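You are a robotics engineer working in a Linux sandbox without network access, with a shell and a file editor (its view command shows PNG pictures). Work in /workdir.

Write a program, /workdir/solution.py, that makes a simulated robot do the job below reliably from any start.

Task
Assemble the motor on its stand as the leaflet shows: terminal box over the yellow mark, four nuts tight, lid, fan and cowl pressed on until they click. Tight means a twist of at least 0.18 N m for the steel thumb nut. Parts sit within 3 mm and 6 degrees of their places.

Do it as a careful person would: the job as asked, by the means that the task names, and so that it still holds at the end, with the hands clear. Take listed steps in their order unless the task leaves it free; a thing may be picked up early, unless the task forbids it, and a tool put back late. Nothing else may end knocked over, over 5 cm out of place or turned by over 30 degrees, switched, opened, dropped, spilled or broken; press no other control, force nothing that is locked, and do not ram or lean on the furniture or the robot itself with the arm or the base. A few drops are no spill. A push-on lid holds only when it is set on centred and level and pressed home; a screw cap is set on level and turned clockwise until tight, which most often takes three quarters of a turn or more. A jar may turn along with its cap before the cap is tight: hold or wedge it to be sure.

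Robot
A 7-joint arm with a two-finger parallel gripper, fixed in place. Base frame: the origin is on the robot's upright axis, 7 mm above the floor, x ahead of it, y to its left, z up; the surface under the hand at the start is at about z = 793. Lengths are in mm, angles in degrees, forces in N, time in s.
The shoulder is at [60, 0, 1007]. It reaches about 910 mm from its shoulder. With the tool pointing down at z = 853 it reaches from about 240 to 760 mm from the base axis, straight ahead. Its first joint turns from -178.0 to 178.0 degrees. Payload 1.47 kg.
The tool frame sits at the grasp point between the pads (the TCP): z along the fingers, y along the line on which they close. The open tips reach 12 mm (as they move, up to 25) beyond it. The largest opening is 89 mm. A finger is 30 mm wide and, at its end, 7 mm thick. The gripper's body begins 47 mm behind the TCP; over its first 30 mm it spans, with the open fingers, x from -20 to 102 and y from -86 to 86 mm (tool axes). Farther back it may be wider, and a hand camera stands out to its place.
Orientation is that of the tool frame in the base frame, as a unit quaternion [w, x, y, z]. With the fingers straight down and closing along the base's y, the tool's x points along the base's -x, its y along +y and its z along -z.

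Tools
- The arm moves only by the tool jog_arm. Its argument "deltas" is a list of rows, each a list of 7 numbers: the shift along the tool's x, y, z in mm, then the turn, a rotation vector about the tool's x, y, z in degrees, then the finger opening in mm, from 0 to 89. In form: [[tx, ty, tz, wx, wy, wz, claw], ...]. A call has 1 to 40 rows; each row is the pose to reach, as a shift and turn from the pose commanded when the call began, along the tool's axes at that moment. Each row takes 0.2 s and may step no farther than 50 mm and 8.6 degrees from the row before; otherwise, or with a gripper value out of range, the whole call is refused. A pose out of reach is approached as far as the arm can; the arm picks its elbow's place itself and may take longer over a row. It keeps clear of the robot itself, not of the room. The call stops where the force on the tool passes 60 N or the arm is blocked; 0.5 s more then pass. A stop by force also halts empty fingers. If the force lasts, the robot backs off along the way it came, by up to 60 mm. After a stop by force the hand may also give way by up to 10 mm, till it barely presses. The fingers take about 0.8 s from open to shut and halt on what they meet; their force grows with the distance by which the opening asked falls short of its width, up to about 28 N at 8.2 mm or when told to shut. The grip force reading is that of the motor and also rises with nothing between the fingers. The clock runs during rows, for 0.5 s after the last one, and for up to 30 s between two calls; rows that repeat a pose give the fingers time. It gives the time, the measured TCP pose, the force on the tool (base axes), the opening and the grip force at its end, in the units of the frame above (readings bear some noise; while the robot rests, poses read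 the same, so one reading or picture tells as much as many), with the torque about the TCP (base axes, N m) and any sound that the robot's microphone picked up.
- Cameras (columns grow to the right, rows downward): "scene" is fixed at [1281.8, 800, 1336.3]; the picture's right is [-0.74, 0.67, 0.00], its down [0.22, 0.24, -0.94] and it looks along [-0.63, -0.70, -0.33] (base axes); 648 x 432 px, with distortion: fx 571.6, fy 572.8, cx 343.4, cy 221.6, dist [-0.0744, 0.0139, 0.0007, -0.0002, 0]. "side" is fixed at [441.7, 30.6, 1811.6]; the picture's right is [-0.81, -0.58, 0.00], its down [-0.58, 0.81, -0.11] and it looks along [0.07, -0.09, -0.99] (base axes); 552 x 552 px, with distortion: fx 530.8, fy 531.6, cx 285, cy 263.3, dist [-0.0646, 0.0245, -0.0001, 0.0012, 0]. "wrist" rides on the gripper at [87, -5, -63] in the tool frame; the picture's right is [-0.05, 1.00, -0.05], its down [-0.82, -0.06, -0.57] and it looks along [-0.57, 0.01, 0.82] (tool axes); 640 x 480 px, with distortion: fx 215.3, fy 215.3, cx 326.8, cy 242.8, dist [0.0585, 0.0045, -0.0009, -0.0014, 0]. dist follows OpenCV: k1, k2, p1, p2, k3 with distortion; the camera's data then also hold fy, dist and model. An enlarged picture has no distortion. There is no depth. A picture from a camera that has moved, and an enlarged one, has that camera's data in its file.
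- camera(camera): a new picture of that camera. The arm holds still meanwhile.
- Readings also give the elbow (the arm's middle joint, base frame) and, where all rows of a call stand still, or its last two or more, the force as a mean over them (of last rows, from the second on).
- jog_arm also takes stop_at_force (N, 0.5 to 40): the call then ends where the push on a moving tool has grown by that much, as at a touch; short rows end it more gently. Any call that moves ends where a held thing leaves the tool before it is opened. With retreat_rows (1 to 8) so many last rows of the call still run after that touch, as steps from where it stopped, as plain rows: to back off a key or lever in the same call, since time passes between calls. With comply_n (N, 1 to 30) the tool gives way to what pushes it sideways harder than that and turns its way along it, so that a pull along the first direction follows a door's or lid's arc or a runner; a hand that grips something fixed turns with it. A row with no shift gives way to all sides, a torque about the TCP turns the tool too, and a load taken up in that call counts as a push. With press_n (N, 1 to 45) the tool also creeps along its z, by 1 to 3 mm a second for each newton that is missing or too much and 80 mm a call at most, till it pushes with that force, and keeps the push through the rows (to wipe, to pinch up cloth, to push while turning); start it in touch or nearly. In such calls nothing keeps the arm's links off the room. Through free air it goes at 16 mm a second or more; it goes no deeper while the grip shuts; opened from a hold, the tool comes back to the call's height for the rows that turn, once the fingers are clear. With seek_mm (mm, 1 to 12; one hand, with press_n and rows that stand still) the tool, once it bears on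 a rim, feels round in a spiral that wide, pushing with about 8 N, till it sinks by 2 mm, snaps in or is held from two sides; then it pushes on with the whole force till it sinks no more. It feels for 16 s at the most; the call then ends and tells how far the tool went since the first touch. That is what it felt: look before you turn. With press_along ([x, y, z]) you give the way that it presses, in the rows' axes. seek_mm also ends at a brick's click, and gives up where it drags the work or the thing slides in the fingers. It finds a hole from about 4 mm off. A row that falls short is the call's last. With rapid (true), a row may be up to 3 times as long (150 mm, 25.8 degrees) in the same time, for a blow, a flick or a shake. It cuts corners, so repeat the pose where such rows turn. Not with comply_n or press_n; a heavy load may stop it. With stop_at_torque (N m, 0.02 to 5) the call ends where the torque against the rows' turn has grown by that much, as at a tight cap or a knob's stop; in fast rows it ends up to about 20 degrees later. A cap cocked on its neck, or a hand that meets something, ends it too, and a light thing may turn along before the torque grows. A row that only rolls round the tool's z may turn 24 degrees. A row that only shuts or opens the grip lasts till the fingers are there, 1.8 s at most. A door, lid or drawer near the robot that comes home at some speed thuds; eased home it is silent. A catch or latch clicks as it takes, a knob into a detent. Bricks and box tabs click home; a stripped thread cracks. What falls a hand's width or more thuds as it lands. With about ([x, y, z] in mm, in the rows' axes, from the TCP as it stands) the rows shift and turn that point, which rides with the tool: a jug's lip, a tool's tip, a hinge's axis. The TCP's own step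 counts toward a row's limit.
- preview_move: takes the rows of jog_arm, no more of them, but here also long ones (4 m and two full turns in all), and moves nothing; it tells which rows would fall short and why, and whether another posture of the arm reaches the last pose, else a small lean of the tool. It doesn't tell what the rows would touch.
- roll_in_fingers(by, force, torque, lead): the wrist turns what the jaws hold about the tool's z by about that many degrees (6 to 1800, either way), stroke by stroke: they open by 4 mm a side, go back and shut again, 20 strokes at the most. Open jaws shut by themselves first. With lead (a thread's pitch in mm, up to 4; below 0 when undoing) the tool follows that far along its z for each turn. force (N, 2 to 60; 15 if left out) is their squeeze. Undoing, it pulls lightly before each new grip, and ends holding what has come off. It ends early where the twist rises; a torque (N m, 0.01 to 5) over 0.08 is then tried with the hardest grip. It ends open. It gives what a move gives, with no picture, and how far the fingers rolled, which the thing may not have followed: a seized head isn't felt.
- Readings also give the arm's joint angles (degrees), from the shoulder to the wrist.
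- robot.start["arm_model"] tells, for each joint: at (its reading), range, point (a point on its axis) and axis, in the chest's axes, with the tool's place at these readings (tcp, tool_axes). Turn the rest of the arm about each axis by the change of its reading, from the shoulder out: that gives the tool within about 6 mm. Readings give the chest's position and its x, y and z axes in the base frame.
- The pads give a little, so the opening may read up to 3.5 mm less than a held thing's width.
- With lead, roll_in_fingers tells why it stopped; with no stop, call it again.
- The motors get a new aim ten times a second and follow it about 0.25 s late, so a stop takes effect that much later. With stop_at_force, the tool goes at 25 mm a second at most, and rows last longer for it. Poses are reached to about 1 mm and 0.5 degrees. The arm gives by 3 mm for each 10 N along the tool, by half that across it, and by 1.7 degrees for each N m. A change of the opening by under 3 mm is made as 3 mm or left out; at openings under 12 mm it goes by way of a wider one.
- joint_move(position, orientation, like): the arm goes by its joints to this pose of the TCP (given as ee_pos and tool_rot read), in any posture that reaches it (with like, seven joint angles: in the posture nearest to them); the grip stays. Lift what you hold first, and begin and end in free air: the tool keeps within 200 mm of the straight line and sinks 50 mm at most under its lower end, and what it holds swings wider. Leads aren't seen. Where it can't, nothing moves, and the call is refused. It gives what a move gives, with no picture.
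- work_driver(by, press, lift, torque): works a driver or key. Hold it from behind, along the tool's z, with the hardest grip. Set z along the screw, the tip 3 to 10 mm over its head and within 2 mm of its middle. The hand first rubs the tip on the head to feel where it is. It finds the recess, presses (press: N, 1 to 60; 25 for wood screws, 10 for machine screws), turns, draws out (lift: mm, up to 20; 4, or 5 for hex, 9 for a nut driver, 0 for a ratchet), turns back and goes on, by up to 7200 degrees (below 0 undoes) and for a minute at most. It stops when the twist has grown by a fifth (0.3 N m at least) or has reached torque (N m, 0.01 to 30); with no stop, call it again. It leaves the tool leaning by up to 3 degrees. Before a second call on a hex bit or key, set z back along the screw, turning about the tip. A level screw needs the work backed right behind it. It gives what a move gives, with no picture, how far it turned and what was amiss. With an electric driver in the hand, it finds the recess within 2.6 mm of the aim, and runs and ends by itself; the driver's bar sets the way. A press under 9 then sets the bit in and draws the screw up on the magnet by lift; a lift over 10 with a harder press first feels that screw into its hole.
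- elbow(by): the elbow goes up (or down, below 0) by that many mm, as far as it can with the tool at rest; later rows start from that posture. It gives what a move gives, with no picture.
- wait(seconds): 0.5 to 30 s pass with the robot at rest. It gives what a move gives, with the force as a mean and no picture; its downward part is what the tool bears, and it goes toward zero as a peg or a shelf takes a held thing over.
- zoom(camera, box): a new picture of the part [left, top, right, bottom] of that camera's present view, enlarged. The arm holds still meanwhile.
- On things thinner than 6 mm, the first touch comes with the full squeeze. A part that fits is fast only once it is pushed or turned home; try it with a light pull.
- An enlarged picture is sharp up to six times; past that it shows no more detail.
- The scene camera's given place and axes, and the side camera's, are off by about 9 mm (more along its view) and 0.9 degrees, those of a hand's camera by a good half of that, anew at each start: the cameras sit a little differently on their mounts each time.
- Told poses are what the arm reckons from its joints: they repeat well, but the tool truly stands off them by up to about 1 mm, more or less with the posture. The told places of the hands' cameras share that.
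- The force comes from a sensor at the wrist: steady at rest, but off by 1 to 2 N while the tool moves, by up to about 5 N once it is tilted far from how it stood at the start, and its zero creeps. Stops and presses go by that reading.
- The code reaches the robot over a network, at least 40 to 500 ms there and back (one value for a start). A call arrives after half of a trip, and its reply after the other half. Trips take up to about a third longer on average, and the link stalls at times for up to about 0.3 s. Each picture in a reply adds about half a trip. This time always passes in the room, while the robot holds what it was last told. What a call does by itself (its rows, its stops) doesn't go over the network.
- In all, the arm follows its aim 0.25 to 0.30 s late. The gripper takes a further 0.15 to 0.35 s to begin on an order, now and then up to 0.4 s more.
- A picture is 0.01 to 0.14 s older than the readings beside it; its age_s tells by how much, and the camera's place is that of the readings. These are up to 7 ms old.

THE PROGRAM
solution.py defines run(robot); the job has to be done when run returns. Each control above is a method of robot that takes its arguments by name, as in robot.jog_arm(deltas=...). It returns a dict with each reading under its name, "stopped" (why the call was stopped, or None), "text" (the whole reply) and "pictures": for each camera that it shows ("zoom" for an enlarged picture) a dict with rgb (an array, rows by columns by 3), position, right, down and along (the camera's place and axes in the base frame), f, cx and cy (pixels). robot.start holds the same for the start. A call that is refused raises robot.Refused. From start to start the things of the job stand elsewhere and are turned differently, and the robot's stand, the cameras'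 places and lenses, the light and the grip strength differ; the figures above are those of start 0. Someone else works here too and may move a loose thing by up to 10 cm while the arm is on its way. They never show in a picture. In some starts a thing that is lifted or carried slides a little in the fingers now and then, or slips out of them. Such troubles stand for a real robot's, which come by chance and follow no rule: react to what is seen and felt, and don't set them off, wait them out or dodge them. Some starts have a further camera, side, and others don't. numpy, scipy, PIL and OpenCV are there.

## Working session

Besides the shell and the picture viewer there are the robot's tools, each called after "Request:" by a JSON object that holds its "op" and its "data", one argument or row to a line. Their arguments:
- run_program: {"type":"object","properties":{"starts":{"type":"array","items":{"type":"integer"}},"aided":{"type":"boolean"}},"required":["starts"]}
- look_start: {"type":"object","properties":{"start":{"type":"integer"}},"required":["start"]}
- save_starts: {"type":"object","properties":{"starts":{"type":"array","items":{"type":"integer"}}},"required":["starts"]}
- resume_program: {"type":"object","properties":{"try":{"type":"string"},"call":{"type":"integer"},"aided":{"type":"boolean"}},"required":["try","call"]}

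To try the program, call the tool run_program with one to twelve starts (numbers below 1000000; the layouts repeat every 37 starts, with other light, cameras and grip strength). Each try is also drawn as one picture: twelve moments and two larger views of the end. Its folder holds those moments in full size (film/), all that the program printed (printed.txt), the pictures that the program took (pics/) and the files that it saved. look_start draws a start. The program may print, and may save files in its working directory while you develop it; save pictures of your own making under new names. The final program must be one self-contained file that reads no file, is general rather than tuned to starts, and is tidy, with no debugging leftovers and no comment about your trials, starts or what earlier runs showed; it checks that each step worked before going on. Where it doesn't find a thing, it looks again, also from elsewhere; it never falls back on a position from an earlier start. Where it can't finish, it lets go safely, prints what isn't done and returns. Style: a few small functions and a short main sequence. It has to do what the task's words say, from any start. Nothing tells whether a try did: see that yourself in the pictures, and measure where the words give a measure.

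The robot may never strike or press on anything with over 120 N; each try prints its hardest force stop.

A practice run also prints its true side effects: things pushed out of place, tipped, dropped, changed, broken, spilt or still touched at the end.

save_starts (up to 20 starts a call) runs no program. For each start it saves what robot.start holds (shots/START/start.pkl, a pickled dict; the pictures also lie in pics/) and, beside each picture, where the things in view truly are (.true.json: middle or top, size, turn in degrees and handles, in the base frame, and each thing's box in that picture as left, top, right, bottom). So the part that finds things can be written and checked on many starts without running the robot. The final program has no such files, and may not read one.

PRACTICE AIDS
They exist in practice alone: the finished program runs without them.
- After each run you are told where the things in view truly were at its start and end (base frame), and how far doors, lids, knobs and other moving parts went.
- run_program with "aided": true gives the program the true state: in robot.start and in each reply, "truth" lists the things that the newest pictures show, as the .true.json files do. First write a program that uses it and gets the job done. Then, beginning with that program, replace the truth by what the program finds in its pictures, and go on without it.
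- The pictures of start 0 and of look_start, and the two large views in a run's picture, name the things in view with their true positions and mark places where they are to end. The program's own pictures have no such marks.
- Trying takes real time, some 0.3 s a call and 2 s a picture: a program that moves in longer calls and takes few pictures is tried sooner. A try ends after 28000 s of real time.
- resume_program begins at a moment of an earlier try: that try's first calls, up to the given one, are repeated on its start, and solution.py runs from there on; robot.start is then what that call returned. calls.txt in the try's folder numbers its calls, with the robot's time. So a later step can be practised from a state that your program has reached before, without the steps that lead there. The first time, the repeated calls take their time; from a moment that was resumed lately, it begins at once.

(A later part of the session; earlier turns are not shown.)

```bash
cd /workdir && grep -n "IN_HAND" src/*.py && cat src/60_handler.py && cat tools/ed.py tools/final.py
```

```text
src/20_shapes.py:192:IN_HAND = {NUT: Shape(NUT.name, 0, NUT.clarity, NUT.solids,
src/60_handler.py:167:    return Thing(IN_HAND.get(shape, shape), pose, (3, 0.3, 3, 0.3, 4, 0.3))
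# ---------------------------------------------------------------- looking round

TABLE = 797.0  # roughly; the stand tells the true level
SIDES = ((-21, -7), (0, 25), (21, -7))  # leans of the hand, aside and outward, for a look from three sides
ALL_ROUND = (((0, -30, 0), (-10, 0, -260)), ((0, 0, 0), (-60, 110, -200)), ((0, 0, 90), (0, 0, -195)),
             ((0, 0, 0), (-60, -110, -200)), ((0, 0, -90), (0, 0, -195)))  # attitudes and offsets over the stand
LEDGES = (7, 14, 47, 140)  # heights on and against the motor where a dropped part may come to rest


class Scout:
    """Gets the hand about without touching anything, and keeps the knowledge of the bench up to date."""

    def __init__(self, robot):
        self.robot, self.arm = robot, Arm(robot)
        self.eye = Eye(robot, self.arm)
        self.bench, self.load, self.surveys, self.plain_enough = None, None, 0, SEEN
        self.home, self.mishaps = self.arm.pose, (Trouble, robot.Refused)

    def carried(self, tool):
        """The load, which is kept in the tool's frame, for that pose of the tool."""
        return [replace(self.load, pose=tool @ self.load.pose)] if self.load else []

    def is_clear(self, tool, points):
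        change = 0 if self.load else self.arm.claw - self.arm.opening
        openings = self.arm.opening + np.linspace(change, 0, round(abs(change) / 25) + 1)
        gaps = [other.distance_to(load.skin[::3]).min() for load in self.carried(tool) for other in self.bench.others()
                if norm(other.middle - load.middle) < other.shape.radius + load.shape.radius + 15]
        gaps += [load.skin[:, 2].min() - self.bench.level for load in self.carried(tool)]
        return min(gaps, default=99) > 14 and all(clearance(tool, opening, points, self.bench.level + 15) > 10
                                                  for opening in openings)

    def lift_to_clear(self, tool, points):
        lifts = np.arange(0, 400, 15.0)
        return next((lift for lift in lifts if self.is_clear(within_reach(shift(z=lift) @ tool), points)), 400)

    def unwind(self):
        """Sets the shoulder straight, high over the bench: it winds up where the upper arm stands upright."""
        self.arm.rise(max(1, self.bench.level + 300 + 40 * bool(self.load) - self.arm.aim[2, 3]), 26)
        with suppress(self.robot.Refused):
            self.arm.settle(self.arm.aim)

    def go(self, goal):
        """Goes to a pose, no higher than it takes to pass over everything."""
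        if abs(self.arm.joints[2]) > (70 if self.load else 45):
            self.unwind()
        points, route = self.bench.skin()[::2], self.arm.route(goal)
        heights = [self.lift_to_clear(tool, points) for tool in route]
        heights = np.max([heights[:1] + heights[:-1], heights, heights[1:] + heights[-1:]], axis=0)
        heights[0] = max(heights[0], self.arm.aim[2, 3] - route[0][2, 3])
        heights[-1] = max(heights[-1], goal[2, 3] - route[-1][2, 3])
        heights = np.minimum(np.maximum.accumulate(heights), np.maximum.accumulate(heights[::-1])[::-1])
        corners = [self.arm.aim, *(shift(z=height) @ tool for height, tool in zip(heights, route)), goal]
        self.arm.follow([within_reach(pose) for leg in zip(corners, corners[1:])
                         for pose in steps_between(*leg, 26 if self.load else 42, 7)])

    def see(self, thing, *left_out, centre=None, radius=None):
        """The thing as a close picture from here shows it."""
        view = self.eye.view(thing.middle if centre is None else centre, radius or thing.shape.radius + 10)
        return fit(thing, [view], self.bench.others(*left_out) + self.carried(self.arm.pose))

    def look(self, point, height, radius, aside=0, outward=0):
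        """Goes to where the camera has a free sight of a point, and takes a picture."""
        self.arm.claw, points = WIDE_OPEN, self.bench.skin()
        screens = [thing for thing in self.bench.others() if thing.distance_to(point) > 2]
        usual = np.clip((norm((point - SHOULDER)[:2]) - 440) / 6, -20, 15) + outward
        posts = [self.eye.post(point, height + more, usual + lean, aside + side)
                 for more, side, lean in product((0, 70), (0, -20, 20), (0, 15, -15))]
        posts.sort(key=lambda post: hidden_from(carry(post, self.eye.mount[:3, 3]), grid(point, 11, 11), screens).sum())
        posts += [self.eye.post(nearer, height + 150, usual)
                  for nearer in np.linspace(point, self.bench.motor[0].middle, 6)]
        self.go(next((post for post in posts if strain(post) < np.inf and self.is_clear(post, points)), self.home))
        return self.eye.view(point, radius)

    def spot_stand(self):
        """Looks for the stand from high up, first where the scene camera is aimed."""
        scene = self.robot.start["pictures"]["scene"]
        gaze = scene["position"] + np.array(scene["along"]) * (900 - scene["position"][2]) / scene["along"][2]
        self.arm.claw = WIDE_OPEN
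        self.arm.rise(max(1, TABLE + 375 - self.arm.pose[2, 3]))
        for aside in (0, 25, -25, 50, -50, 80, -80):
            centre = SHOULDER * [1, 1, 0] + carry(turn(z=bearing_of(gaze) + aside), [550, 0, TABLE])
            self.home = self.eye.post(centre, 470, 20)
            self.arm.settle(self.home)
            view = self.eye.view(centre, 260)
            for hunch in candidates(STAND, np.eye(4), view, TABLE, 1):
                stand = fit(replace(hunch, play=(5, 5, 12, 0, 0, 4)), [view])
                if stand.score > SURE:
                    return stand, view
        raise Trouble("the stand is not to be seen")

    def get_bearings(self):
        """Finds the stand, sets the camera right by looking at it from all sides, and surveys the bench."""
        stand, view = self.spot_stand()
        self.bench, views = Bench(stand), [view]
        for attitude, offset in ALL_ROUND:
            self.go(within_reach(tool_at(stand.pose[:3, 3], attitude) @ shift(*offset)))
            views.append(self.eye.view(stand.middle + 8 * UP, 85))
        stand, self.eye.correction = calibrate(stand, views)
        if stand.score < SURE:
            raise Trouble("the stand could not be measured")
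        self.bench = Bench(stand)
        self.survey(KIT, views[:1])

    def survey(self, wanted, views=()):
        """Looks over all of the bench, each time from other places."""
        stand = self.bench.motor[0].pose[:3, 3]
        frame = shift(*stand) @ turn(z=bearing_of(stand) + (0, 20, -20)[self.surveys % 3])
        aside, spread = (0, 18, -18)[self.surveys % 3], 1 + 0.2 * (self.surveys % 2)
        self.surveys += 1
        self.arm.rise(max(1, self.bench.level + 300 - self.arm.aim[2, 3]))
        spots = ((0, 0), (-220, 0), (-220, -250), (0, -250), (200, -250), (200, 0), (200, 250), (0, 250), (-220, 250))
        views = [*views] + [self.look(carry(frame, [x, y * spread, 0]), 420, 160, aside) for x, y in spots]
        self.bench.update(views, wanted)

    def search(self, shape, seats):
        """Seeks a missing thing on its seats, on the bench and on the motor, pausing after each attempt."""
        yield from map(self.inspect, self.bench.likeliest_suspects(shape)[:2])
        yield from (self.inspect(Thing(shape, seat, ANYHOW)) for seat in seats)
        yield self.survey([shape])
        yield from map(self.inspect, self.bench.likeliest_suspects(shape))
        views = [self.look(self.bench.motor[0].middle, 280, 105, *way) for way in SIDES]
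        yield self.bench.find(shape, rests_of(shape), views, LEDGES)
        yield from map(self.inspect, self.bench.likeliest_suspects(shape))

    def locate(self, shape, *seats):
        """A loose thing of that shape, freshly seen: one that was handled before, or else the one with most room."""
        def merit(thing):
            room = min(other.distance_to(thing.middle) for other in self.bench.others(thing))
            return min(room, 40) + 60 * thing.score + 200 * (thing.play != ON_TABLE or thing.score < SURE)

        search = self.search(shape, seats)
        for attempt in range(24):
            known = [thing for thing in self.bench.loose if thing.shape is shape]
            if self.bench.missing(shape) and (not known or attempt < 3):
                next(search, None)
            elif found := self.revisit(max(known, key=merit)):
                return found
        raise Trouble(f"no {shape.name} is to be seen")

    def revisit(self, thing):
        """Looks at a thing and what is round it. Gives the thing if it is still there."""
        if thing.play == ON_TABLE:
            self.bench.update([self.look(thing.middle, 300, 140)], [thing.shape])
            if thing not in self.bench.loose:
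                return None
        return self.inspect(thing)

    def inspect(self, thing):
        """Makes out from three sides how a thing lies or sits. Gives it, or forgets it if it is not there."""
        try:
            views = [self.look(thing.middle, 240, thing.shape.radius + 34, *way) for way in SIDES]
        finally:
            self.bench.loose = [other for other in self.bench.loose if other is not thing]
        DBG.keep(thing, views, self.bench)  #DBG
        found = self.bench.make_out(thing, views)
        DBG.fit(found, views, self.bench.others())  #DBG
        if found.score > SURE:
            self.bench.loose.append(found)
            return found
        return None


# ---------------------------------------------------------------- handling parts

def held(shape, pose):
    """A part between the fingers, which may slide along the pads."""
    return Thing(IN_HAND.get(shape, shape), pose, (3, 0.3, 3, 0.3, 4, 0.3))


class Handler(Scout):
    """Picks parts up and puts them down."""

    width, as_gripped = 0.0, None

    def reach_for(self, part, grasp):
        """Brings the open fingers over a part, with a last look at it. Gives the tool's pose for the grasp."""
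        self.arm.claw, back = grasp.opening, shift(z=-48)
        self.go(within_reach(part.pose @ grasp.pose @ back))
        seen = self.see(replace(part, play=ON_TABLE), part)
        if seen.score < self.plain_enough or norm(seen.middle - part.middle) > 6:
            raise Trouble(f"the {part.shape.name} has been moved")
        part.pose = seen.pose
        self.arm.move(within_reach(part.pose @ grasp.pose @ back))
        return part.pose @ grasp.pose

    def take(self, part, grasp):
        part.score = 0.0
        if self.arm.feel(self.reach_for(part, grasp), 7):
            raise Trouble(f"something is in the way of the {part.shape.name}")
        self.arm.grip(0)
        if not grasp.width - 3.5 < self.arm.opening < grasp.opening - 4.5:
            raise Trouble(f"the fingers missed the {part.shape.name}")
        view, screens = self.eye.view(part.middle, part.shape.radius + 6), self.bench.others(part)
        gripped = fit(replace(part, play=(1.5, 1.5, 0, 0, 0, 3)), [view], screens)
        gripped, to_tool = gripped if gripped.score > SEEN else part, inverse(self.arm.pose)
        seen = fit(held(part.shape, gripped.pose), [view], screens, self.arm.pose[:3, :3])
        agrees = seen.score > SEEN and angle_between(seen.pose[:3, 2], gripped.pose[:3, 2]) < 3
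        self.as_gripped = to_tool @ (seen if agrees else gripped).pose
        self.load, self.width = replace(gripped, pose=to_tool @ gripped.pose), self.arm.opening
        DBG.log('took', part.shape.name, 'opening', self.width, 'off', six_of(self.load.pose @ grasp.pose))  #DBG
        self.bench.loose.remove(part)

    def pick_up(self, part, grasp):
        self.take(part, grasp)
        if self.arm.feel(within_reach(shift(z=22) @ self.arm.aim), 16):
            raise Trouble(f"the {part.shape.name} is stuck")

    def holds(self):
        return self.load is not None and self.arm.opening > self.width - 5

    def check_load(self):
        """Looks whether the load has slid in the fingers, and takes account of that."""
        name, tool = self.load.shape.name, self.arm.pose
        expected = held(self.load.shape, tool @ self.as_gripped)
        view = self.eye.view(expected.middle, expected.shape.radius + 6)
        seen = fit(expected, [view], self.bench.others(), tool[:3, :3])
        before, after = (view.project(carry(thing.pose, thing.edges[:, :3])) for thing in (expected, seen))
        slide = np.abs(after - before).mean() / view.scale_at(expected.middle)
        DBG.log('slid %.2f' % slide, six_of(inverse(expected.pose) @ seen.pose), 'opening', self.arm.opening)  #DBG
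        swing = angle_between(seen.pose[:3, 2], expected.pose[:3, 2])
        plain = seen.score > (self.plain_enough if slide < 2 else SURE)
        if not self.holds() or not plain or slide > seen.shape.radius / 4 or swing > 6:
            raise Trouble(f"the {name} has slipped")
        if slide > 0.6:
            self.load.pose = inverse(tool) @ seen.pose @ inverse(self.as_gripped) @ self.load.pose
            self.as_gripped = inverse(tool) @ seen.pose

    def tool_for(self, place, height=0.0):
        return shift(z=height) @ place @ inverse(self.load.pose)

    def release(self, place, play):
        """Lets the load go, expecting it to end in that place, and draws the fingers back."""
        part, self.load = Thing(self.load.shape, place, play), None
        self.bench.loose.append(part)
        self.draw_back()
        return part

    def draw_back(self):
        if self.arm.claw < self.arm.opening - 2:
            self.arm.grip(self.arm.opening + 2 * GAP)
        self.arm.move(within_reach(self.arm.aim @ shift(z=-55)), 15)

    def set_down(self, place):
        self.go(within_reach(self.tool_for(place, 35)))
        self.arm.feel(self.tool_for(place, -3), 2.5 + abs(self.arm.force[2]))
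        self.release(place, ANYHOW)

    def plan_aside(self, thing, suits):
        """A grasp and a free place for a thing, upright or nearer to that, and if possible one that suits."""
        tipped = thing.shape in BELTS and thing.pose[2, 2] < 0.97
        choices = GRASPS[thing.shape] + (grasps_all_round(thing.shape) if tipped else [])
        places, passed = self.bench.free_places(thing), []
        while len(passed) < 16 and (choice := plan(self.bench, thing, choices, places, tipped=tipped)):
            if tipped or not suits or suits(choice[1]):
                return choice
            passed.append(choice)
            axes = slice(2 * (thing.shape.period == 0), 4)
            places = [place for place in places if not np.allclose(place[:, axes], choice[1][:, axes], atol=0.01)]
        DBG.log('no place suits', len(passed))  #DBG
        return max(passed, key=lambda other: norm((other[1] - thing.pose)[:3, 3]), default=None)

    def move_aside(self, part, suits=None):
        """Sets a part where it can be gripped better, or else moves what hems it in."""
        gaps = {thing: thing.distance_to(part.skin).min() - 99 * (thing is part) for thing in self.bench.loose}
        for thing in sorted(gaps, key=gaps.get):
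            if thing.shape in GRASPS and gaps[thing] < 70:
                choice = self.plan_aside(thing, suits if thing is part else None)
                DBG.plan('aside', thing, choice)  #DBG
                if choice:
                    self.pick_up(thing, choice[0])
                    return self.set_down(choice[1])
        raise Trouble(f"the {part.shape.name} cannot be gripped")

    def put_load_away(self):
        if not self.holds():
            return
        points, places = self.bench.skin(), self.bench.free_places(self.carried(self.arm.pose)[0])
        tools = [self.tool_for(place) for place in places]
        choices = cheapest((strain(tool) + crowding(tool, self.width + 2 * GAP, points, self.bench.level - 2), place)
                           for tool, place in zip(tools, places))
        if choices and not self.arm.feel(within_reach(shift(z=30) @ self.arm.aim), 14):
            self.set_down(choices[0][1])
        else:
            self.arm.feel(shift(z=self.bench.level - self.carried(self.arm.aim)[0].skin[:, 2].min()) @ self.arm.aim, 3)

    def let_go(self):
        if self.load is None:
            return self.draw_back()
        part = self.carried(self.arm.pose)[0]
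        if self.holds():
            return self.release(part.pose, ANYHOW)
        return self.release(shift(*part.middle[:2], self.bench.level) @ rests_of(part.shape)[0], ON_TABLE)

    def recover(self):
        """After a mishap: puts down what is still in the fingers, and gets clear."""
        for action in (self.put_load_away, self.put_load_away, self.let_go):
            jammed = "out of reach" in self.arm.text
            with suppress(*self.mishaps):
                action()
            if jammed and "out of reach" in self.arm.text:
                with suppress(*self.mishaps):
                    self.arm.settle(self.home)
import glob
def _p(f): return '/workdir/'+f if '/' in f else glob.glob('/workdir/src/%s*.py'%f[:2])[0]
def sub(f,a,b,n=1):
    f=_p(f); s=open(f).read(); assert a in s,(f,a); open(f,'w').write(s.replace(a,b) if n==0 else s.replace(a,b,n))
def cut(f,a,b,new):
    f=_p(f); s=open(f).read(); i=s.index(a); j=s.index(b,i+1) if b else len(s); open(f,'w').write(s[:i]+new+s[j:])
import glob,ast,collections,sys
parts=[''.join(l for l in open(f) if '#DBG' not in l).strip('\n') for f in sorted(glob.glob('/workdir/src/*.py'))]
s='\n\n\n'.join(parts)+'\n'
out=sys.argv[1] if len(sys.argv)>1 else '/workdir/solution.py'
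open(out,'w').write(s)
t=ast.parse(s); compile(s,'x','exec')
assert 'DBG' not in s and 'sys.' not in s and 'open(' not in s
use=collections.Counter()
for n in ast.walk(t):
    if isinstance(n,ast.Name) and isinstance(n.ctx,ast.Load): use[n.id]+=1
    if isinstance(n,ast.Attribute) and isinstance(n.ctx,ast.Load): use[n.attr]+=1
for n in ast.walk(t):
    if isinstance(n,(ast.FunctionDef,ast.ClassDef)) and not use[n.name] and n.name not in('run','__init__'): print('unused',n.name)
    if isinstance(n,ast.Name) and isinstance(n.ctx,ast.Store) and not use[n.id] and n.id!='_': print('unused name',n.id,n.lineno)
    if isinstance(n,ast.Attribute) and isinstance(n.ctx,ast.Store) and not use[n.attr]: print('unused attr',n.attr,n.lineno)
    if isinstance(n,ast.alias) and not use[n.asname or n.name]: print('unused import',n.name)
    if isinstance(n,ast.FunctionDef):
        loads={m.id for m in ast.walk(n) if isinstance(m,ast.Name) and isinstance(m.ctx,ast.Load)}
        for m in ast.walk(n):
            nm=m.id if isinstance(m,ast.Name) and isinstance(m.ctx,ast.Store) else m.arg if isinstance(m,ast.arg) else None
            if nm and nm not in loads and nm not in('_','self'): print('unused local',n.name,nm)
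        if n.end_lineno-n.lineno>26: print('long',n.name,n.end_lineno-n.lineno)
for i,l in enumerate(s.split('\n')):
    if len(l)>120: print(i+1,len(l),l.strip()[:200])
print(s.count('\n'),'lines')
```

```bash
cd /workdir && cat src/70_job.py
```

```text
SNUG, TIGHT, WELL_TIGHT = 0.11, 0.18, 0.26  # N m
PITCH, TRIES = 1.0, 10
SEATED, STROKES = (1.5, 1.5, 1.5, 2, 2, 2), (turn(z=60), turn(z=-60))
POKES = [shift(*carry(turn(z=angle), [radius, 0, 0])) for radius, count in ((0, 2), (1.2, 5), (2.4, 9))
         for angle in np.arange(count) * 720 / count]
THUMBS = {LID: grasps(0, 28, 28, (90, 270), STEEP, (1, -1)), FAN: grasps(0, 26, 26, ROUND, STEEP),
          COWL: grasps(0, 42, 42, ROUND, STEEP), BEARING: grasps(4.5, 11, 11, ROUND, STEEP)}


class Fitter(Handler):
    """Builds the motor."""

    idle_twist = 0.0

    def pose_of(self, seat):
        base = self.bench.all_of(seat.base)[0].pose
        return shift(*carry(base, seat.at)) @ turn(z=heading(base[:3, 0]))

    def sits(self, part, seat, proud=0.0):
        """Whether a part is on its seat, or no more than that height proud of it."""
        miss = inverse(self.pose_of(seat)) @ part.pose
        miss[2, 3] -= np.clip(miss[2, 3], 0, proud)
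        yaw = wrap(heading(miss[:3, 0]), part.shape.period) if part.shape.period > 45 else 0
        DBG.log('sits?', part.shape.name, miss[:3, 3], 'tilt %.1f yaw %.1f score %.2f' % (angle_between(miss[:3, 2], UP), yaw, part.score))  #DBG
        return part.score > SEEN and norm(miss[:3, 3]) < 3.2 and angle_between(miss[:3, 2], UP) < 4.5 and abs(yaw) < 3

    def find(self, seat):
        """The part for a seat."""
        seats = [IN_HOLDER] if seat.shape is ROTOR and not self.bench.missing(HOLDER) else []
        seats += [] if seat is IN_HOLDER else [seat]
        return self.locate(seat.shape, *map(self.pose_of, seats))

    def plan_for(self, part, seat):
        choices = [grasp for grasp in GRASPS[part.shape] if grasp.seats or seat is IN_HOLDER]
        ways = [shift(z=seat.hover), *STROKES * (part.shape is NUT)]
        choice = plan(self.bench, part, choices, turns_of(part.shape, self.pose_of(seat)), ways)
        DBG.plan('seat on ' + seat.base.name, part, choice)  #DBG
        return choice

    def would_do(self, part, seat, pose):
        """Whether the part could be taken to its seat from that pose."""
        now, part.pose = part.pose, pose
        choice, part.pose = self.plan_for(part, seat), now
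        return choice is not None

    def fetch(self, part, seat):
        """Picks a part up so that it can go on its seat, by way of another place if need be. Gives its pose there."""
        for _ in range(5):
            choice = self.plan_for(part, seat)
            if choice:
                self.pick_up(part, choice[0])
                return choice[1]
            if part.shape is ROTOR and seat is not IN_HOLDER:
                self.stand_rotor_up(part)
            else:
                self.move_aside(part, partial(self.would_do, part, seat))
            part = self.find(seat)
        raise Trouble(f"the {part.shape.name} cannot be gripped as it has to be")

    def line_up(self, seat, place):
        """Brings the load over its seat, going by pictures of both. Gives the pose it is to end in."""
        base, spin = self.bench.all_of(seat.base)[0], inverse(self.pose_of(seat)) @ place
        self.go(within_reach(self.tool_for(place, seat.hover)))
        self.check_load()
        seen = self.see(replace(base, play=FIRM if base.shape is not STATOR else (1, 1, 0, 0, 0, 3)), base)
        DBG.log('base moved', six_of(inverse(base.pose) @ seen.pose))  #DBG
        if seen.score > SURE:
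            base.pose = seen.pose
        place = self.pose_of(seat) @ spin
        self.arm.move(within_reach(self.tool_for(place, seat.hover)))
        return place

    def insert(self, seat, place):
        """Lowers the load onto its seat, trying round about where it catches on a rim."""
        def gap():
            return (self.arm.pose @ self.load.pose)[2, 3] - place[2, 3]

        for offset in 2 * POKES:
            if offset is POKES[0]:
                place = self.line_up(seat, place)
            else:
                self.arm.follow([shift(z=2.5) @ self.arm.aim, self.tool_for(offset @ place, gap() + 2.5)])
            self.arm.feel(self.tool_for(offset @ place, -2.5), seat.force)
            DBG.log('gap %.1f' % gap(), self.arm.force, (self.arm.pose @ self.load.pose - place)[:2, 3])  #DBG
            if not self.holds():
                break
            if seat.slack < gap() < seat.mouth:
                self.arm.press(-UP, 14, lambda: gap() < seat.mouth - 10)
            if gap() < max(seat.slack, seat.mouth):
                return shift(z=gap() * (gap() > seat.slack)) @ place
        raise Trouble(f"the {seat.shape.name} does not go onto its seat")

    def put_on(self, part, seat):
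        """Puts a loose part on its seat unless it is there already."""
        if self.sits(part, seat, seat.mouth):
            return part
        return self.confirm(self.release(self.insert(seat, self.fetch(part, seat)), SEATED), seat, seat.mouth)

    def confirm(self, part, seat, proud=0.0):
        """Makes sure by sight that a part is on its seat."""
        seen = self.see(replace(part, play=SEATED), part)
        if self.sits(seen, seat, proud) and seen.score > SURE and part.shape is not STATOR:
            return part
        part = self.inspect(part)
        if not part or not self.sits(part, seat, proud):
            raise Trouble(f"the {seat.shape.name} is not on its seat")
        return part

    def stand_rotor_up(self, rotor):
        if self.bench.missing(HOLDER):
            self.move_aside(rotor)
            self.survey([])
            raise Trouble("the rotor holder was not to be seen")
        self.put_on(rotor, IN_HOLDER)

    def clear_stand(self):
        """A rotor that leans on something might topple or be in the way, so it goes into its holder early."""
        if any(abs(rotor.pose[2, 2]) > 0.15 for rotor in self.bench.all_of(ROTOR)):
            self.stand_rotor_up(self.find(IN_HOLDER))

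    def install(self, seat):
        part = self.put_on(self.find(seat), seat)
        if seat.clicks or seat.mouth:
            self.press_home(part, seat)
            part = self.confirm(part, seat)
        self.bench.loose.remove(part)
        self.bench.motor.append(part)
        self.arm.clicked = False

    def press_home(self, part, seat):
        """Presses on a part with the finger tips, slanting inward so that the motor does not tip."""
        def is_home():
            return self.arm.clicked if seat.clicks else self.arm.pose[2, 3] < (home @ choice[0].pose)[2, 3] - 1.5

        home = shift(z=self.pose_of(seat)[2, 3] - part.pose[2, 3]) @ part.pose
        choice = plan(self.bench, part, THUMBS[part.shape], [home])
        if not choice:
            raise Trouble(f"the {part.shape.name} is out of reach")
        self.arm.feel(shift(z=home[2, 3] - part.pose[2, 3] - 8) @ self.reach_for(part, choice[0]), 4)
        overhang = (self.bench.motor[0].middle - part.middle) * [1, 1, 0]
        self.arm.press(overhang / 230 - UP, 52, is_home)
        self.arm.grip(1.6 * choice[0].opening)
        self.draw_back()
        part.pose = home
        if seat.clicks and not self.arm.clicked:
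            raise Trouble(f"the {part.shape.name} does not click")

    def room_to_turn(self, tool, stud, way):
        """How far the tool can turn about a stud: anticlockwise for way 1, clockwise for -1."""
        points = self.bench.skin(*self.bench.motor)
        for angle in range(8, 329, 8):
            turned = about(stud, turn(z=way * angle)) @ tool
            if strain(turned) + crowding(turned, 32, points, self.bench.level) == np.inf:
                break
        return angle - 8

    def grasp_to_turn(self, nut):
        choice = plan(self.bench, nut, [grasp for grasp in GRASPS[NUT] if grasp.seats], [nut.pose], STROKES)
        if not choice:
            raise Trouble("a nut is out of reach")
        return choice[0]

    def take_hold(self):
        self.idle_twist = self.arm.torque[2]
        self.arm.grip(0)
        if abs(self.arm.opening - 23.7) > 3:
            raise Trouble("the nut is not between the fingers")

    def screw(self, stud, angle, **options):
        """Turns the gripped nut clockwise, stroke by stroke. Tells whether it went all the way."""
        arm = self.arm
        while angle > 0:
            if self.room_to_turn(arm.aim, stud, -1) < min(angle + 24, 100):
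                arm.grip(arm.opening + 2 * GAP)
                arm.send(arm.helix(stud, self.room_to_turn(arm.aim, stud, 1)))
                self.take_hold()
            stroke = min(angle, max(8, self.room_to_turn(arm.aim, stud, -1) - 16))
            if not arm.send(arm.helix(stud, -stroke, PITCH), **options):
                return False
            angle -= stroke
        return True

    def run_nut_on(self, seat):
        """Starts a nut on its stud and runs it down to just above the shield."""
        stud = self.pose_of(seat)[:3, 3]
        if any(norm((nut.middle - stud)[:2]) < 9 for nut in self.bench.motor):
            return
        nut = self.find(seat)
        if self.sits(nut, seat):
            self.take(nut, self.grasp_to_turn(nut))
            place = nut.pose
        else:
            place = self.fetch(nut, seat)
            place = self.insert(seat, place @ turn(z=self.room_to_turn(self.tool_for(place, seat.hover), stud, 1) - 8))
        stud = self.carried(self.arm.aim)[0].middle
        self.arm.move(shift(z=-3.5) @ self.arm.aim)
        self.screw(stud, min(290, self.room_to_turn(self.arm.aim, stud, -1) - 24))
        threaded = shift(z=self.arm.pose[2, 3] - self.arm.aim[2, 3]) @ self.arm.aim
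        self.arm.move(threaded)
        if not self.arm.feel(shift(z=6) @ threaded, 3):
            raise Trouble("the nut did not catch the thread")
        self.arm.move(threaded)
        nut, self.load = Thing(NUT, shift(z=-5) @ place), None
        self.bench.motor.append(nut)
        self.screw(stud, 1700, stop_at_torque=0.1)
        DBG.log('run down', self.arm.pose[2, 3] - threaded[2, 3], self.arm.force, self.arm.torque)  #DBG
        self.draw_back()

    def tighten(self, nut, goal):
        """Turns a nut until it takes that twist, or the pads keep slipping over it. Gives the angle that it gave."""
        if self.arm.feel(self.reach_for(nut, self.grasp_to_turn(nut)), 7):
            raise Trouble("something is in the way of a nut")
        self.take_hold()
        angle, slips, twists = 0, 0, [0.05]
        while twists[-1] < goal and slips < (8 if max(twists) > TIGHT + 0.03 else 30) and len(twists) < 200:
            step = 20 if max(twists[-2:]) < 0.045 and not slips else 6
            self.screw(nut.middle, step)
            twists.append(self.arm.torque[2] - self.idle_twist)
            slips += twists[-1] < max(twists[-4:]) - 0.12
            angle += step * (not slips)
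        DBG.log('twists', angle, np.array(twists[1:][-12:]), self.arm.force, slips, len(twists))  #DBG
        self.draw_back()
        if max(twists) < min(goal, TIGHT):
            raise Trouble("a nut does not get tight")
        return angle - 18 * bool(slips)

    def tighten_nuts(self):
        """Goes round the nuts crosswise, first to snug them, then until none of them gives any more."""
        nuts = self.bench.all_of(NUT)
        for nut, goal in zip(2 * nuts, 4 * [SNUG] + 4 * [WELL_TIGHT]):
            self.tighten(nut, goal)
        for _ in range(3):
            if max(self.tighten(nut, WELL_TIGHT) for nut in nuts) <= 30:
                break

    def persist(self, step, *arguments):
        """Tries a step until it works, asking less of the pictures each time in case the light is poor."""
        for attempt in range(TRIES):
            self.plain_enough = SEEN * max(0.8 ** attempt, 0.4)
            try:
                DBG.step(step.__name__, arguments)  #DBG
                return step(*arguments)
            except self.mishaps as trouble:
                DBG.trouble(sys.exc_info()[1], self)  #DBG
                print(f"Setback: {trouble}.")
                self.recover()
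                if attempt == TRIES - 1:
                    raise


def run(robot):
    robot = Spy(robot)  #DBG
    fitter = Fitter(robot)
    steps = [("finding the parts", fitter.get_bearings), ("clearing the stand", fitter.clear_stand)]
    steps += [(seat.shape.name, fitter.install, seat) for seat in BODY]
    steps += [(seat.shape.name, fitter.run_nut_on, seat) for seat in NUT_SEATS]
    steps += [("tightening the nuts", fitter.tighten_nuts)]
    steps += [(seat.shape.name, fitter.install, seat) for seat in COVERS]
    steps = DBG.select(fitter, steps)  #DBG
    for done, (_, *step) in enumerate(steps):
        try:
            fitter.persist(*step)
            DBG.save(fitter)  #DBG
        except fitter.mishaps as trouble:
            print(f"Stopped because {trouble}. Not done:", ", ".join(name for name, *_ in steps[done:]))
            break
    with suppress(*fitter.mishaps):
        fitter.arm.rise(80)
    DBG.end(fitter)  #DBG
```

```bash
cd /workdir && grep -h "PLAN.* rotor w" runs/0[45][0-9]_*/log.txt | sed -E 's/^\[[0-9]+\] //' | awk '{print $1,$2,$3,$4,$5,$6,$7,$8,$9,$10}' | sort | uniq -c | sort -rn | head -20; grep -h "check_load.* rotor " runs/052_*/log.txt | cut -c1-150 | head -40; grep -c "rotor has slipped" runs/05[02]_*/printed.txt
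```

```text
     60 PLAN seat on stand rotor w 9.6 tilt 0 cost
     22 PLAN seat on rotor holder rotor w 37 tilt -65
     22 PLAN seat on rotor holder rotor w 37 tilt -55
     20 PLAN seat on rotor holder rotor w 37 tilt -75
     15 PLAN seat on rotor holder rotor w 37 tilt 55
     13 PLAN aside rotor w 37 tilt 85 cost 1.2 r622
      8 PLAN aside rotor w 37 tilt 85 cost 1.2 r623
      5 PLAN seat on rotor holder rotor w 9.6 tilt 75
      5 PLAN seat on rotor holder rotor w 37 tilt 45
      4 PLAN seat on stand rotor w 9.6 tilt -10 cost
      4 PLAN aside rotor w 37 tilt 85 cost 1.2 r621
      1 PLAN seat on rotor holder rotor w 9.6 tilt 55
      1 PLAN aside rotor w 37 tilt 95 cost 13.7 r515
      1 PLAN aside rotor w 37 tilt 95 cost 13.6 r626
      1 PLAN aside rotor w 37 tilt 95 cost 13.6 r519
      1 PLAN aside rotor w 37 tilt 85 cost 3.0 r659
      1 PLAN aside rotor w 37 tilt 85 cost 13.8 r598
      1 PLAN aside rotor w 37 tilt 85 cost 13.5 r516
      1 PLAN aside rotor w 37 tilt 85 cost 12.5 r671
      1 PLAN aside rotor w 37 tilt 85 cost 1.4 r624
runs/050_start100/printed.txt:0
runs/050_start101/printed.txt:0
runs/050_start102/printed.txt:0
runs/050_start103/printed.txt:0
runs/050_start104/printed.txt:0
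runs/050_start105/printed.txt:0
runs/050_start106/printed.txt:0
runs/050_start107/printed.txt:0
runs/050_start108/printed.txt:0
runs/050_start109/printed.txt:2
runs/050_start110/printed.txt:0
runs/050_start111/printed.txt:0
runs/052_start112/printed.txt:0
runs/052_start113/printed.txt:0
runs/052_start114/printed.txt:0
runs/052_start115/printed.txt:4
runs/052_start116/printed.txt:0
runs/052_start117/printed.txt:0
runs/052_start118/printed.txt:2
runs/052_start119/printed.txt:0
runs/052_start120/printed.txt:0
runs/052_start121/printed.txt:0
runs/052_start122/printed.txt:0
runs/052_start123/printed.txt:0
```

```bash
cd /workdir && cat src/50_plan.py src/55_seats.py; nproc
```

```text
# ---------------------------------------------------------------- planning grasps

GAP = 4.0
STEEP, SLANTED = (0, 10, -10, 20, -20), (30, -30, 38, -38, 45, -45, 52, -52, 60, -60)
ROUND, SQUARE = range(0, 360, 15), range(0, 360, 90)


@dataclass
class Grasp:
    """The tool's pose in the frame of a part, the part's width between the fingers, and whether it suits a seat."""
    pose: np.ndarray
    width: float
    tilt: float
    cost: float
    seats: bool = False
    gap: float = GAP

    @property
    def opening(self):
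        return self.width and self.width + 2 * self.gap

    def tips(self, shape):
        """How the part may be tilted when it is let go on the table, each with its cost."""
        angles = {max(0, abs(self.tilt) - lean) for lean in range(17, 80, 8)}
        return [(angle / 2, shape.resting(turn(*self.pose[:3, 1] * angle * np.sign(self.tilt)))) for angle in angles]


def grasps(width, level, floor, yaws, tilts=STEEP + SLANTED, offsets=(0,), depth=0.0, cost=0.0):
    """Grasps with the finger tips at that level of the part's axis, or depth beyond, and no corner below floor."""
    found = []
    for yaw, tilt, offset in product(yaws, tilts, offsets):
        corner = np.sign(tilt) * max(0, 15 - (level - floor) / (abs(np.sin(np.radians(tilt))) + 1e-6))
        pose = turn(z=yaw) @ shift(offset, 0, level) @ turn(y=tilt) @ DOWN @ shift(-corner, 0, depth - tip_reach(width))
        found.append(Grasp(pose, width, tilt, cost + abs(offset) / 20, tilt in STEEP and not cost))
    return found


def askew(width, length, level):
    """Grasps for a box that can't be reached squarely: the closing fingers turn it, or hold it by its corners."""
    return [replace(grasp, gap=GAP + (np.abs(grasp.pose[:2, 1]) @ (length, width) - width) / 2)
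            for grasp in grasps(width, level, 2, range(0, 360, 3), (-40, -52, -60, -66), cost=25)]


@lru_cache
def grasps_all_round(shape):
    """Grasps for a part that lies on another face."""
    return [Grasp(turn(z=yaw) @ shift(z=level) @ turn(y=tilt) @ DOWN @ shift(aside, 0, 4 - tip_reach(width)),
                  width, tilt, 1 + abs(aside) / 5)
            for width, level, yaws in BELTS.get(shape, ())
            for yaw, tilt, aside in product(yaws, range(-180, 180, 8), (-10, 0, 10))]


ACROSS = [sign * tilt for sign in (1, -1) for tilt in (30, *range(45, 140, 10))]
GRASPS = {
    BEARING: grasps(30, 3.2, 1.3, ROUND),
    # The stator swings between the finger tips unless they close in line with its terminal box.
    STATOR: grasps(70.8, 57, 56, (0, 180)) + sum((grasps(70.8, 62, 56, [yaw], cost=1 + abs(wrap(yaw, 180)) / 10)
                                                  for yaw in ROUND), []),
    BOARD: grasps(28, 8, 2, (90, 270), offsets=(0, 4, -4)) + grasps(20, 8, 2, (0, 180)) + askew(20, 28, 8),
    LID: grasps(40.3, 11, 2, (90, 270), offsets=(0, 6, -6)) + grasps(32.3, 11, 2, (0, 180)) + askew(32.3, 40.3, 11),
    ROTOR: grasps(9.6, 108, 0, ROUND, STEEP) + grasps(37, 66, 0, ROUND, ACROSS, depth=8)
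    + grasps(9.6, 114, 0, ROUND, ACROSS, depth=7, cost=12),
    SHIELD: grasps(66, 8, 2, SQUARE),
    NUT: grasps(23.7, 8.5, 2, ROUND, SLANTED) + grasps(23.7, 8.5, 7.5, ROUND, STEEP),
    FAN: grasps(18, 13, 11.5, ROUND),
    COWL: grasps(70.8, 20, 3, ROUND),
}
BELTS = {  # width, level and yaws at which a tumbled part can be gripped
    BEARING: [(30, 4.5, ROUND)], STATOR: [(70.8, 62, ROUND)], BOARD: [(28, 8.5, (90, 270)), (20, 8.5, (0, 180))],
    LID: [(40.3, 12, (90, 270)), (32.3, 12, (0, 180))], SHIELD: [(66, 5, SQUARE), (66, 9, SQUARE)],
    NUT: [(23.7, 7, ROUND), (23.7, 10, ROUND)], FAN: [(58, 2, ROUND)], COWL: [(70.8, 12, ROUND), (70.8, 22, ROUND)],
}


def strain(tool):
    """How awkward a pose of the tool is for the arm; infinite where it is out of reach."""
    if tool[2, 2] > -0.1 or not 140 < stretch_of(tool) <= FULL_STRETCH:
        return np.inf
    _, wrist, bend, roll = posture_of(tool)
    if abs(roll) > ROLL_LIMIT or not 12 < bend < 150 or bearing_of(wrist) > MAST:
        return np.inf
    lean = angle_between(tool[:3, 2], -UP)
    return (roll / 130) ** 2 + lean / 10 + (lean / 40) ** 2 + 12 * abs(tool[2, 1])


def clearance(tool, opening, points, level):
    """How far the hand and the wrist stay from the points and the table, with a margin that grows toward the wrist."""
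    shape = hand(round(opening))
    local = carry(inverse(tool), points)
    local = local[np.all(np.abs(local - [30, 0, -120]) < [115, 120, 195], axis=1)]
    gaps = distance_to(shape.solids, local) + 0.05 * np.minimum(local[:, 2] + 25, 0)
    table = carry(tool, shape.skin)[:, 2] - level + 0.05 * np.minimum(shape.skin[:, 2] + 25, 0)
    elbow, wrist, _, _ = posture_of(tool)
    joints = [norm(points[::7] - joint).min() - 70 for joint in (wrist, 0.7 * wrist + 0.3 * elbow)]
    return min(gaps.min(initial=25), 6 * (table.min() - 0.3), *joints)


def crowding(tool, opening, points, level):
    gap = clearance(tool, opening, points, level)
    return np.inf if gap < 0.4 else 0.5 * max(0, 4 - gap) ** 2 + 0.15 * max(0, 10 - gap)


def plan(bench, part, choices, places, ways=(), tipped=False):
    """The best of the grasps for taking the part to one of the places, with that place, or None.

    ways are further motions of the part about its place that the arm has to be able to make. A part that cannot
    be righted in one go may be left tipped.
    """
    around = bench.skin(part)
    best, least, tried = None, np.inf, 0
    for cost, grasp in cheapest((strain(part.pose @ grasp.pose) + grasp.cost + tipped * abs(grasp.tilt) / 3, grasp)
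                                for grasp in choices):
        if cost >= least or tried > 25:
            break
        cost += crowding(part.pose @ grasp.pose, grasp.opening, around, bench.level)
        if cost >= least or clearance(part.pose @ grasp.pose, grasp.opening, part.skin, 0) < 1:
            continue
        tried += best is not None
        tips = grasp.tips(part.shape) if tipped else [(0, np.eye(4))]
        for more, place in cheapest((extra + strain(place @ tip @ grasp.pose), place @ tip)
                                    for (extra, tip), place in product(tips, places) if cost + extra < least):
            if cost + more >= least:
                break
            more += crowding(place @ grasp.pose, grasp.opening, around, bench.level)
            if cost + more < least and all(strain(tool) + crowding(tool, grasp.width, around, bench.level) < np.inf
                                           for tool in (about(place[:3, 3], way) @ place @ grasp.pose for way in ways)):
                best, least = (grasp, place), cost + more
    DBG.cost = least  #DBG
    return best


def cheapest(pairs):
    return sorted((pair for pair in pairs if pair[0] < np.inf), key=lambda pair: pair[0])


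def turns_of(shape, pose):
    """All the poses in which a shape looks the same as in this one."""
    return [pose @ turn(z=yaw) for yaw in range(0, 360, shape.period if shape.period > 45 else 15)]
# ---------------------------------------------------------------- the job

@dataclass
class Seat:
    """Where a part belongs on its base.

    It is lined up at the height hover and lowered until it meets that force. Below the height slack it is home or
    will drop home; below the height mouth it has entered a press fit.
    """
    shape: Shape
    base: Shape
    at: tuple
    hover: float
    force: float = 8.0
    slack: float = 2.2
    mouth: float = 0.0
    clicks: bool = False


NUT_SEATS = [Seat(NUT, STAND, (*at, 140), 22, 4) for at in STUDS]
BODY = [Seat(BEARING, STAND, (0, 0, 51), 28, slack=4.2), Seat(STATOR, STAND, (0, 0, 48), 28),
        Seat(BOARD, STATOR, (0, -53, 46), 40), Seat(LID, STATOR, (0, -53, 46.5), 40, clicks=True),
        Seat(ROTOR, STAND, (0, 0, 22), 115, 10, 3), Seat(BEARING, ROTOR, (0, 0, 94.5), 64, mouth=42.3),
        Seat(SHIELD, STAND, (0, 0, 121.3), 50, 5)]
COVERS = [Seat(FAN, SHIELD, (0, 0, 23.2), 50, mouth=12, clicks=True),
          Seat(COWL, SHIELD, (0, 0, 13.3), 45, 5, clicks=True)]
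IN_HOLDER = Seat(ROTOR, HOLDER, (0, 0, 5.5), 55, slack=10)
2
```

```bash
cd /workdir && sed -e "s/PLAN seat on rotor holder rotor w/PLAN (?:seat on stand|aside) rotor w/" tools/held.py > tools/held2.py && timeout 560 python3 tools/held2.py 2>&1 | cut -c1-150 | head -70
```

```text
045_start21    243 w 9 t   0 | take 1.22 d0.0 chk 0.53 sw  3.6 tight 0.06 | take 1.13 d0.1 chk 0.68 sw  1.6 tight 0.05
045_start22    327 w 9 t   0 | take 1.17 d0.2 chk 1.18 sw  0.3 tight 1.17 | take 1.06 d0.2 chk 1.00 sw  1.9 tight 1.08
045_start27    313 w 9 t   0 | take 1.21 d0.3 chk 1.23 sw  0.0 tight 1.21 | take 1.06 d0.4 chk 1.10 sw  0.1 tight 1.10
045_start32    218 w 9 t   0 | take 1.22 d0.4 chk 0.95 sw  0.4 tight 0.97 | take 1.15 d0.5 chk 0.95 sw  0.5 tight 0.94
045_start35    201 w 9 t   0 | take 1.13 d0.8 chk 0.81 sw  0.5 tight 0.82 | take 1.07 d0.8 chk 0.88 sw  0.5 tight 0.88
045_start7     261 w 9 t -10 | take 1.08 d0.2 chk 0.77 sw  0.6 tight 0.75 | take 0.98 d0.5 chk 0.82 sw  0.4 tight 0.81
045_start8     264 w 9 t   0 | take 1.17 d0.4 chk 0.79 sw  0.2 tight 0.78 | take 1.07 d1.7 chk 0.85 sw  1.6 tight 0.66
046_start15    210 w 9 t   0 | take 1.21 d0.3 chk 1.18 sw  0.4 tight 1.20 | take 1.09 d0.3 chk 1.07 sw  0.4 tight 1.08
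046_start18    240 w 9 t   0 | take 1.08 d0.2 chk 0.92 sw  0.1 tight 0.93 | take 1.08 d0.2 chk 0.96 sw  0.0 tight 0.96
046_start19    196 w 9 t   0 | take 1.23 d0.6 chk 0.89 sw  0.1 tight 0.91 | take 1.15 d0.6 chk 0.95 sw  0.1 tight 0.94
046_start23    278 w 9 t   0 | take 1.14 d0.4 chk 1.13 sw  0.0 tight 1.12 | take 1.04 d0.5 chk 1.04 sw  0.2 tight 1.03
046_start24    184 w 9 t   0 | take 0.85 d0.3 chk 0.97 sw  0.6 tight 0.97 | take 0.94 d0.2 chk 0.98 sw  0.5 tight 1.01
046_start28    252 w 9 t   0 | take 1.22 d0.2 chk 1.00 sw  0.0 tight 1.00 | take 1.06 d0.3 chk 0.96 sw  0.1 tight 0.98
046_start30    223 w 9 t   0 | take 1.22 d0.5 chk 1.00 sw  0.1 tight 1.00 | take 1.14 d0.5 chk 0.99 sw  0.0 tight 0.98
046_start33    221 w 9 t   0 | take 1.15 d0.1 chk 0.82 sw  0.2 tight 0.77 | take 1.05 d0.2 chk 0.88 sw  0.3 tight 0.84
046_start34    219 w 9 t   0 | take 1.21 d0.2 chk 1.21 sw  0.4 tight 1.20 | take 1.17 d0.2 chk 1.12 sw  0.6 tight 1.08
047_start37    230 w 9 t   0 | take 1.16 d0.3 chk 0.98 sw  0.1 tight 1.01 | take 1.08 d0.2 chk 1.01 sw  0.1 tight 1.02
047_start38    186 w 9 t   0 | take 1.22 d0.4 chk 0.97 sw  0.4 tight 0.95 | take 1.08 d0.6 chk 0.90 sw  0.8 tight 0.87
047_start39    248 w 9 t   0 | take 1.26 d0.1 chk 0.93 sw  0.8 tight 0.90 | take 1.15 d0.1 chk 0.95 sw  0.9 tight 0.92
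047_start41    238 w 9 t   0 | take 1.20 d0.2 chk 0.97 sw  0.2 tight 0.97 | take 1.10 d0.3 chk 0.96 sw  0.1 tight 0.96
047_start42    184 w 9 t   0 | take 1.20 d0.1 chk 0.97 sw  0.4 tight 0.96 | take 1.12 d0.1 chk 0.94 sw  0.3 tight 0.93
047_start43    297 w 9 t   0 | take 1.11 d0.4 chk 0.96 sw  0.5 tight 0.92 | take 1.06 d0.5 chk 1.00 sw  0.7 tight 0.95
047_start44    215 w 9 t -10 | take 1.19 d0.1 chk 0.70 sw  0.0 tight 0.77 | take 1.07 d0.2 chk 0.77 sw  0.1 tight 0.79
047_start49    203 w 9 t   0 | take 1.25 d0.2 chk 1.02 sw  0.3 tight 1.00 | take 1.14 d0.0 chk 0.98 sw  0.3 tight 0.97
047_start53    275 w 9 t   0 | take 1.28 d0.1 chk 0.84 sw  0.5 tight 0.90 | take 1.11 d0.1 chk 0.82 sw  0.5 tight 0.90
047_start57    206 w 9 t   0 | take 1.19 d0.3 chk 1.04 sw  0.6 tight 1.01 | take 1.14 d0.3 chk 1.06 sw  1.1 tight 1.03
047_start66    215 w 9 t   0 | take 1.22 d0.2 chk 0.95 sw  5.8 tight 0.59 | take 1.04 d2.2 chk 1.12 sw  2.4 tight 0.52
047_start73    234 w 9 t   0 | take 1.24 d0.2 chk 0.98 sw  0.3 tight 0.96 | take 1.12 d0.1 chk 0.82 sw  1.8 tight 0.98
049_start45    292 w 9 t   0 | take 1.18 d0.4 chk 0.68 sw  6.0 tight 0.61 | take 1.04 d0.2 chk 0.71 sw  0.2 tight 0.73
049_start46    188 w 9 t   0 | take 1.18 d0.3 chk 0.93 sw  0.3 tight 0.97 | take 1.12 d0.5 chk 0.94 sw  0.5 tight 0.98
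049_start47    213 w 9 t   0 | take 1.10 d0.2 chk 1.17 sw  0.2 tight 1.15 | take 1.02 d0.4 chk 1.06 sw  0.8 tight 1.03
049_start48    203 w 9 t   0 | take 1.27 d0.9 chk 0.70 sw  0.6 tight 0.74 | take 1.19 d0.9 chk 0.78 sw  0.2 tight 0.81
049_start50    211 w 9 t   0 | take 1.19 d0.3 chk 0.90 sw  0.1 tight 0.86 | take 1.10 d0.4 chk 0.87 sw  0.1 tight 0.84
049_start52    302 w 9 t   0 | take 1.13 d0.4 chk 0.87 sw  0.1 tight 0.90 | take 1.06 d0.3 chk 0.87 sw  0.1 tight 0.91
049_start54    267 w 9 t   0 | take 1.19 d0.4 chk 0.90 sw  0.6 tight 0.85 | take 1.16 d0.7 chk 0.87 sw  0.8 tight 0.85
049_start61    210 w 9 t   0 | take 1.22 d0.5 chk 1.01 sw  0.2 tight 0.22 | take 1.12 d0.6 chk 0.99 sw  0.2 tight 0.18
049_start62    256 w 9 t   0 | take 1.21 d0.5 chk 1.17 sw  0.4 tight 1.14 | take 1.13 d0.4 chk 1.09 sw  0.6 tight 1.12
049_start63    239 w 9 t   0 | take 1.17 d0.3 chk 0.90 sw  0.3 tight 0.91 | take 0.99 d0.3 chk 0.85 sw  0.3 tight 0.88
049_start75    294 w 9 t   0 | take 1.20 d0.3 chk 0.94 sw  0.2 tight 0.93 | take 1.06 d0.3 chk 0.89 sw  0.2 tight 0.85
049_start76    198 w 9 t   0 | take 1.20 d0.1 chk 0.82 sw  0.3 tight 0.82 | take 1.10 d0.1 chk 0.86 sw  0.3 tight 0.87
051_start103   270 w 9 t   0 | take 1.18 d0.5 chk 1.24 sw  0.4 tight 1.24 | take 1.05 d0.7 chk 1.14 sw  0.7 tight 1.17
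051_start106   295 w 9 t   0 | take 1.25 d0.1 chk 0.85 sw  0.0 tight 0.85 | take 1.14 d0.1 chk 0.89 sw  0.1 tight 0.86
051_start109   203 w 9 t   0 | take 1.25 d0.3 chk 0.92 sw  0.5 tight 0.92 | take 1.12 d0.5 chk 0.89 sw  0.5 tight 0.90
052_start112   184 w 9 t   0 | take 1.29 d0.3 chk 0.90 sw  0.3 tight 0.91 | take 1.15 d0.4 chk 0.82 sw  0.3 tight 0.85
052_start113   199 w 9 t   0 | take 1.18 d0.1 chk 0.75 sw  1.0 tight 0.68 | take 1.10 d0.1 chk 0.79 sw  1.1 tight 0.76
052_start114   222 w 9 t   0 | take 1.17 d0.1 chk 0.83 sw  0.1 tight 0.84 | take 1.08 d0.1 chk 0.83 sw  0.2 tight 0.85
052_start115   224 w 9 t   0 | take 1.21 d0.3 chk 0.98 sw  0.1 tight 0.98 | take 1.15 d0.2 chk 1.03 sw  0.3 tight 1.04
052_start116   198 w 9 t   0 | take 1.21 d0.3 chk 0.99 sw  0.2 tight 0.98 | take 1.13 d0.3 chk 0.93 sw  0.2 tight 0.93
052_start117   190 w 9 t   0 | take 1.17 d0.2 chk 0.95 sw  0.9 tight 0.92 | take 1.03 d0.2 chk 0.98 sw  1.2 tight 0.90
052_start118   281 w 9 t -10 | take 1.13 d0.1 chk 0.78 sw  0.7 tight 0.73 | take 1.03 d0.0 chk 0.80 sw  0.7 tight 0.74
052_start119   265 w 9 t   0 | take 1.15 d0.2 chk 0.88 sw  0.5 tight 0.80 | take 1.08 d0.3 chk 0.88 sw  0.4 tight 0.80
052_start120   206 w 9 t   0 | take 1.21 d0.3 chk 1.03 sw  0.3 tight 1.00 | take 1.15 d0.3 chk 1.02 sw  0.5 tight 1.03
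052_start121   212 w 9 t   0 | take 1.14 d0.1 chk 1.27 sw  0.1 tight 1.27 | take 1.05 d0.1 chk 1.14 sw  0.1 tight 1.15
052_start122   260 w 9 t   0 | take 1.25 d0.3 chk 0.85 sw  0.2 tight 0.85 | take 1.21 d0.1 chk 0.89 sw  0.3 tight 0.87
052_start123   205 w 9 t   0 | take 1.25 d0.2 chk 0.88 sw  0.1 tight 0.89 | take 1.10 d0.2 chk 0.87 sw  0.4 tight 0.89
```

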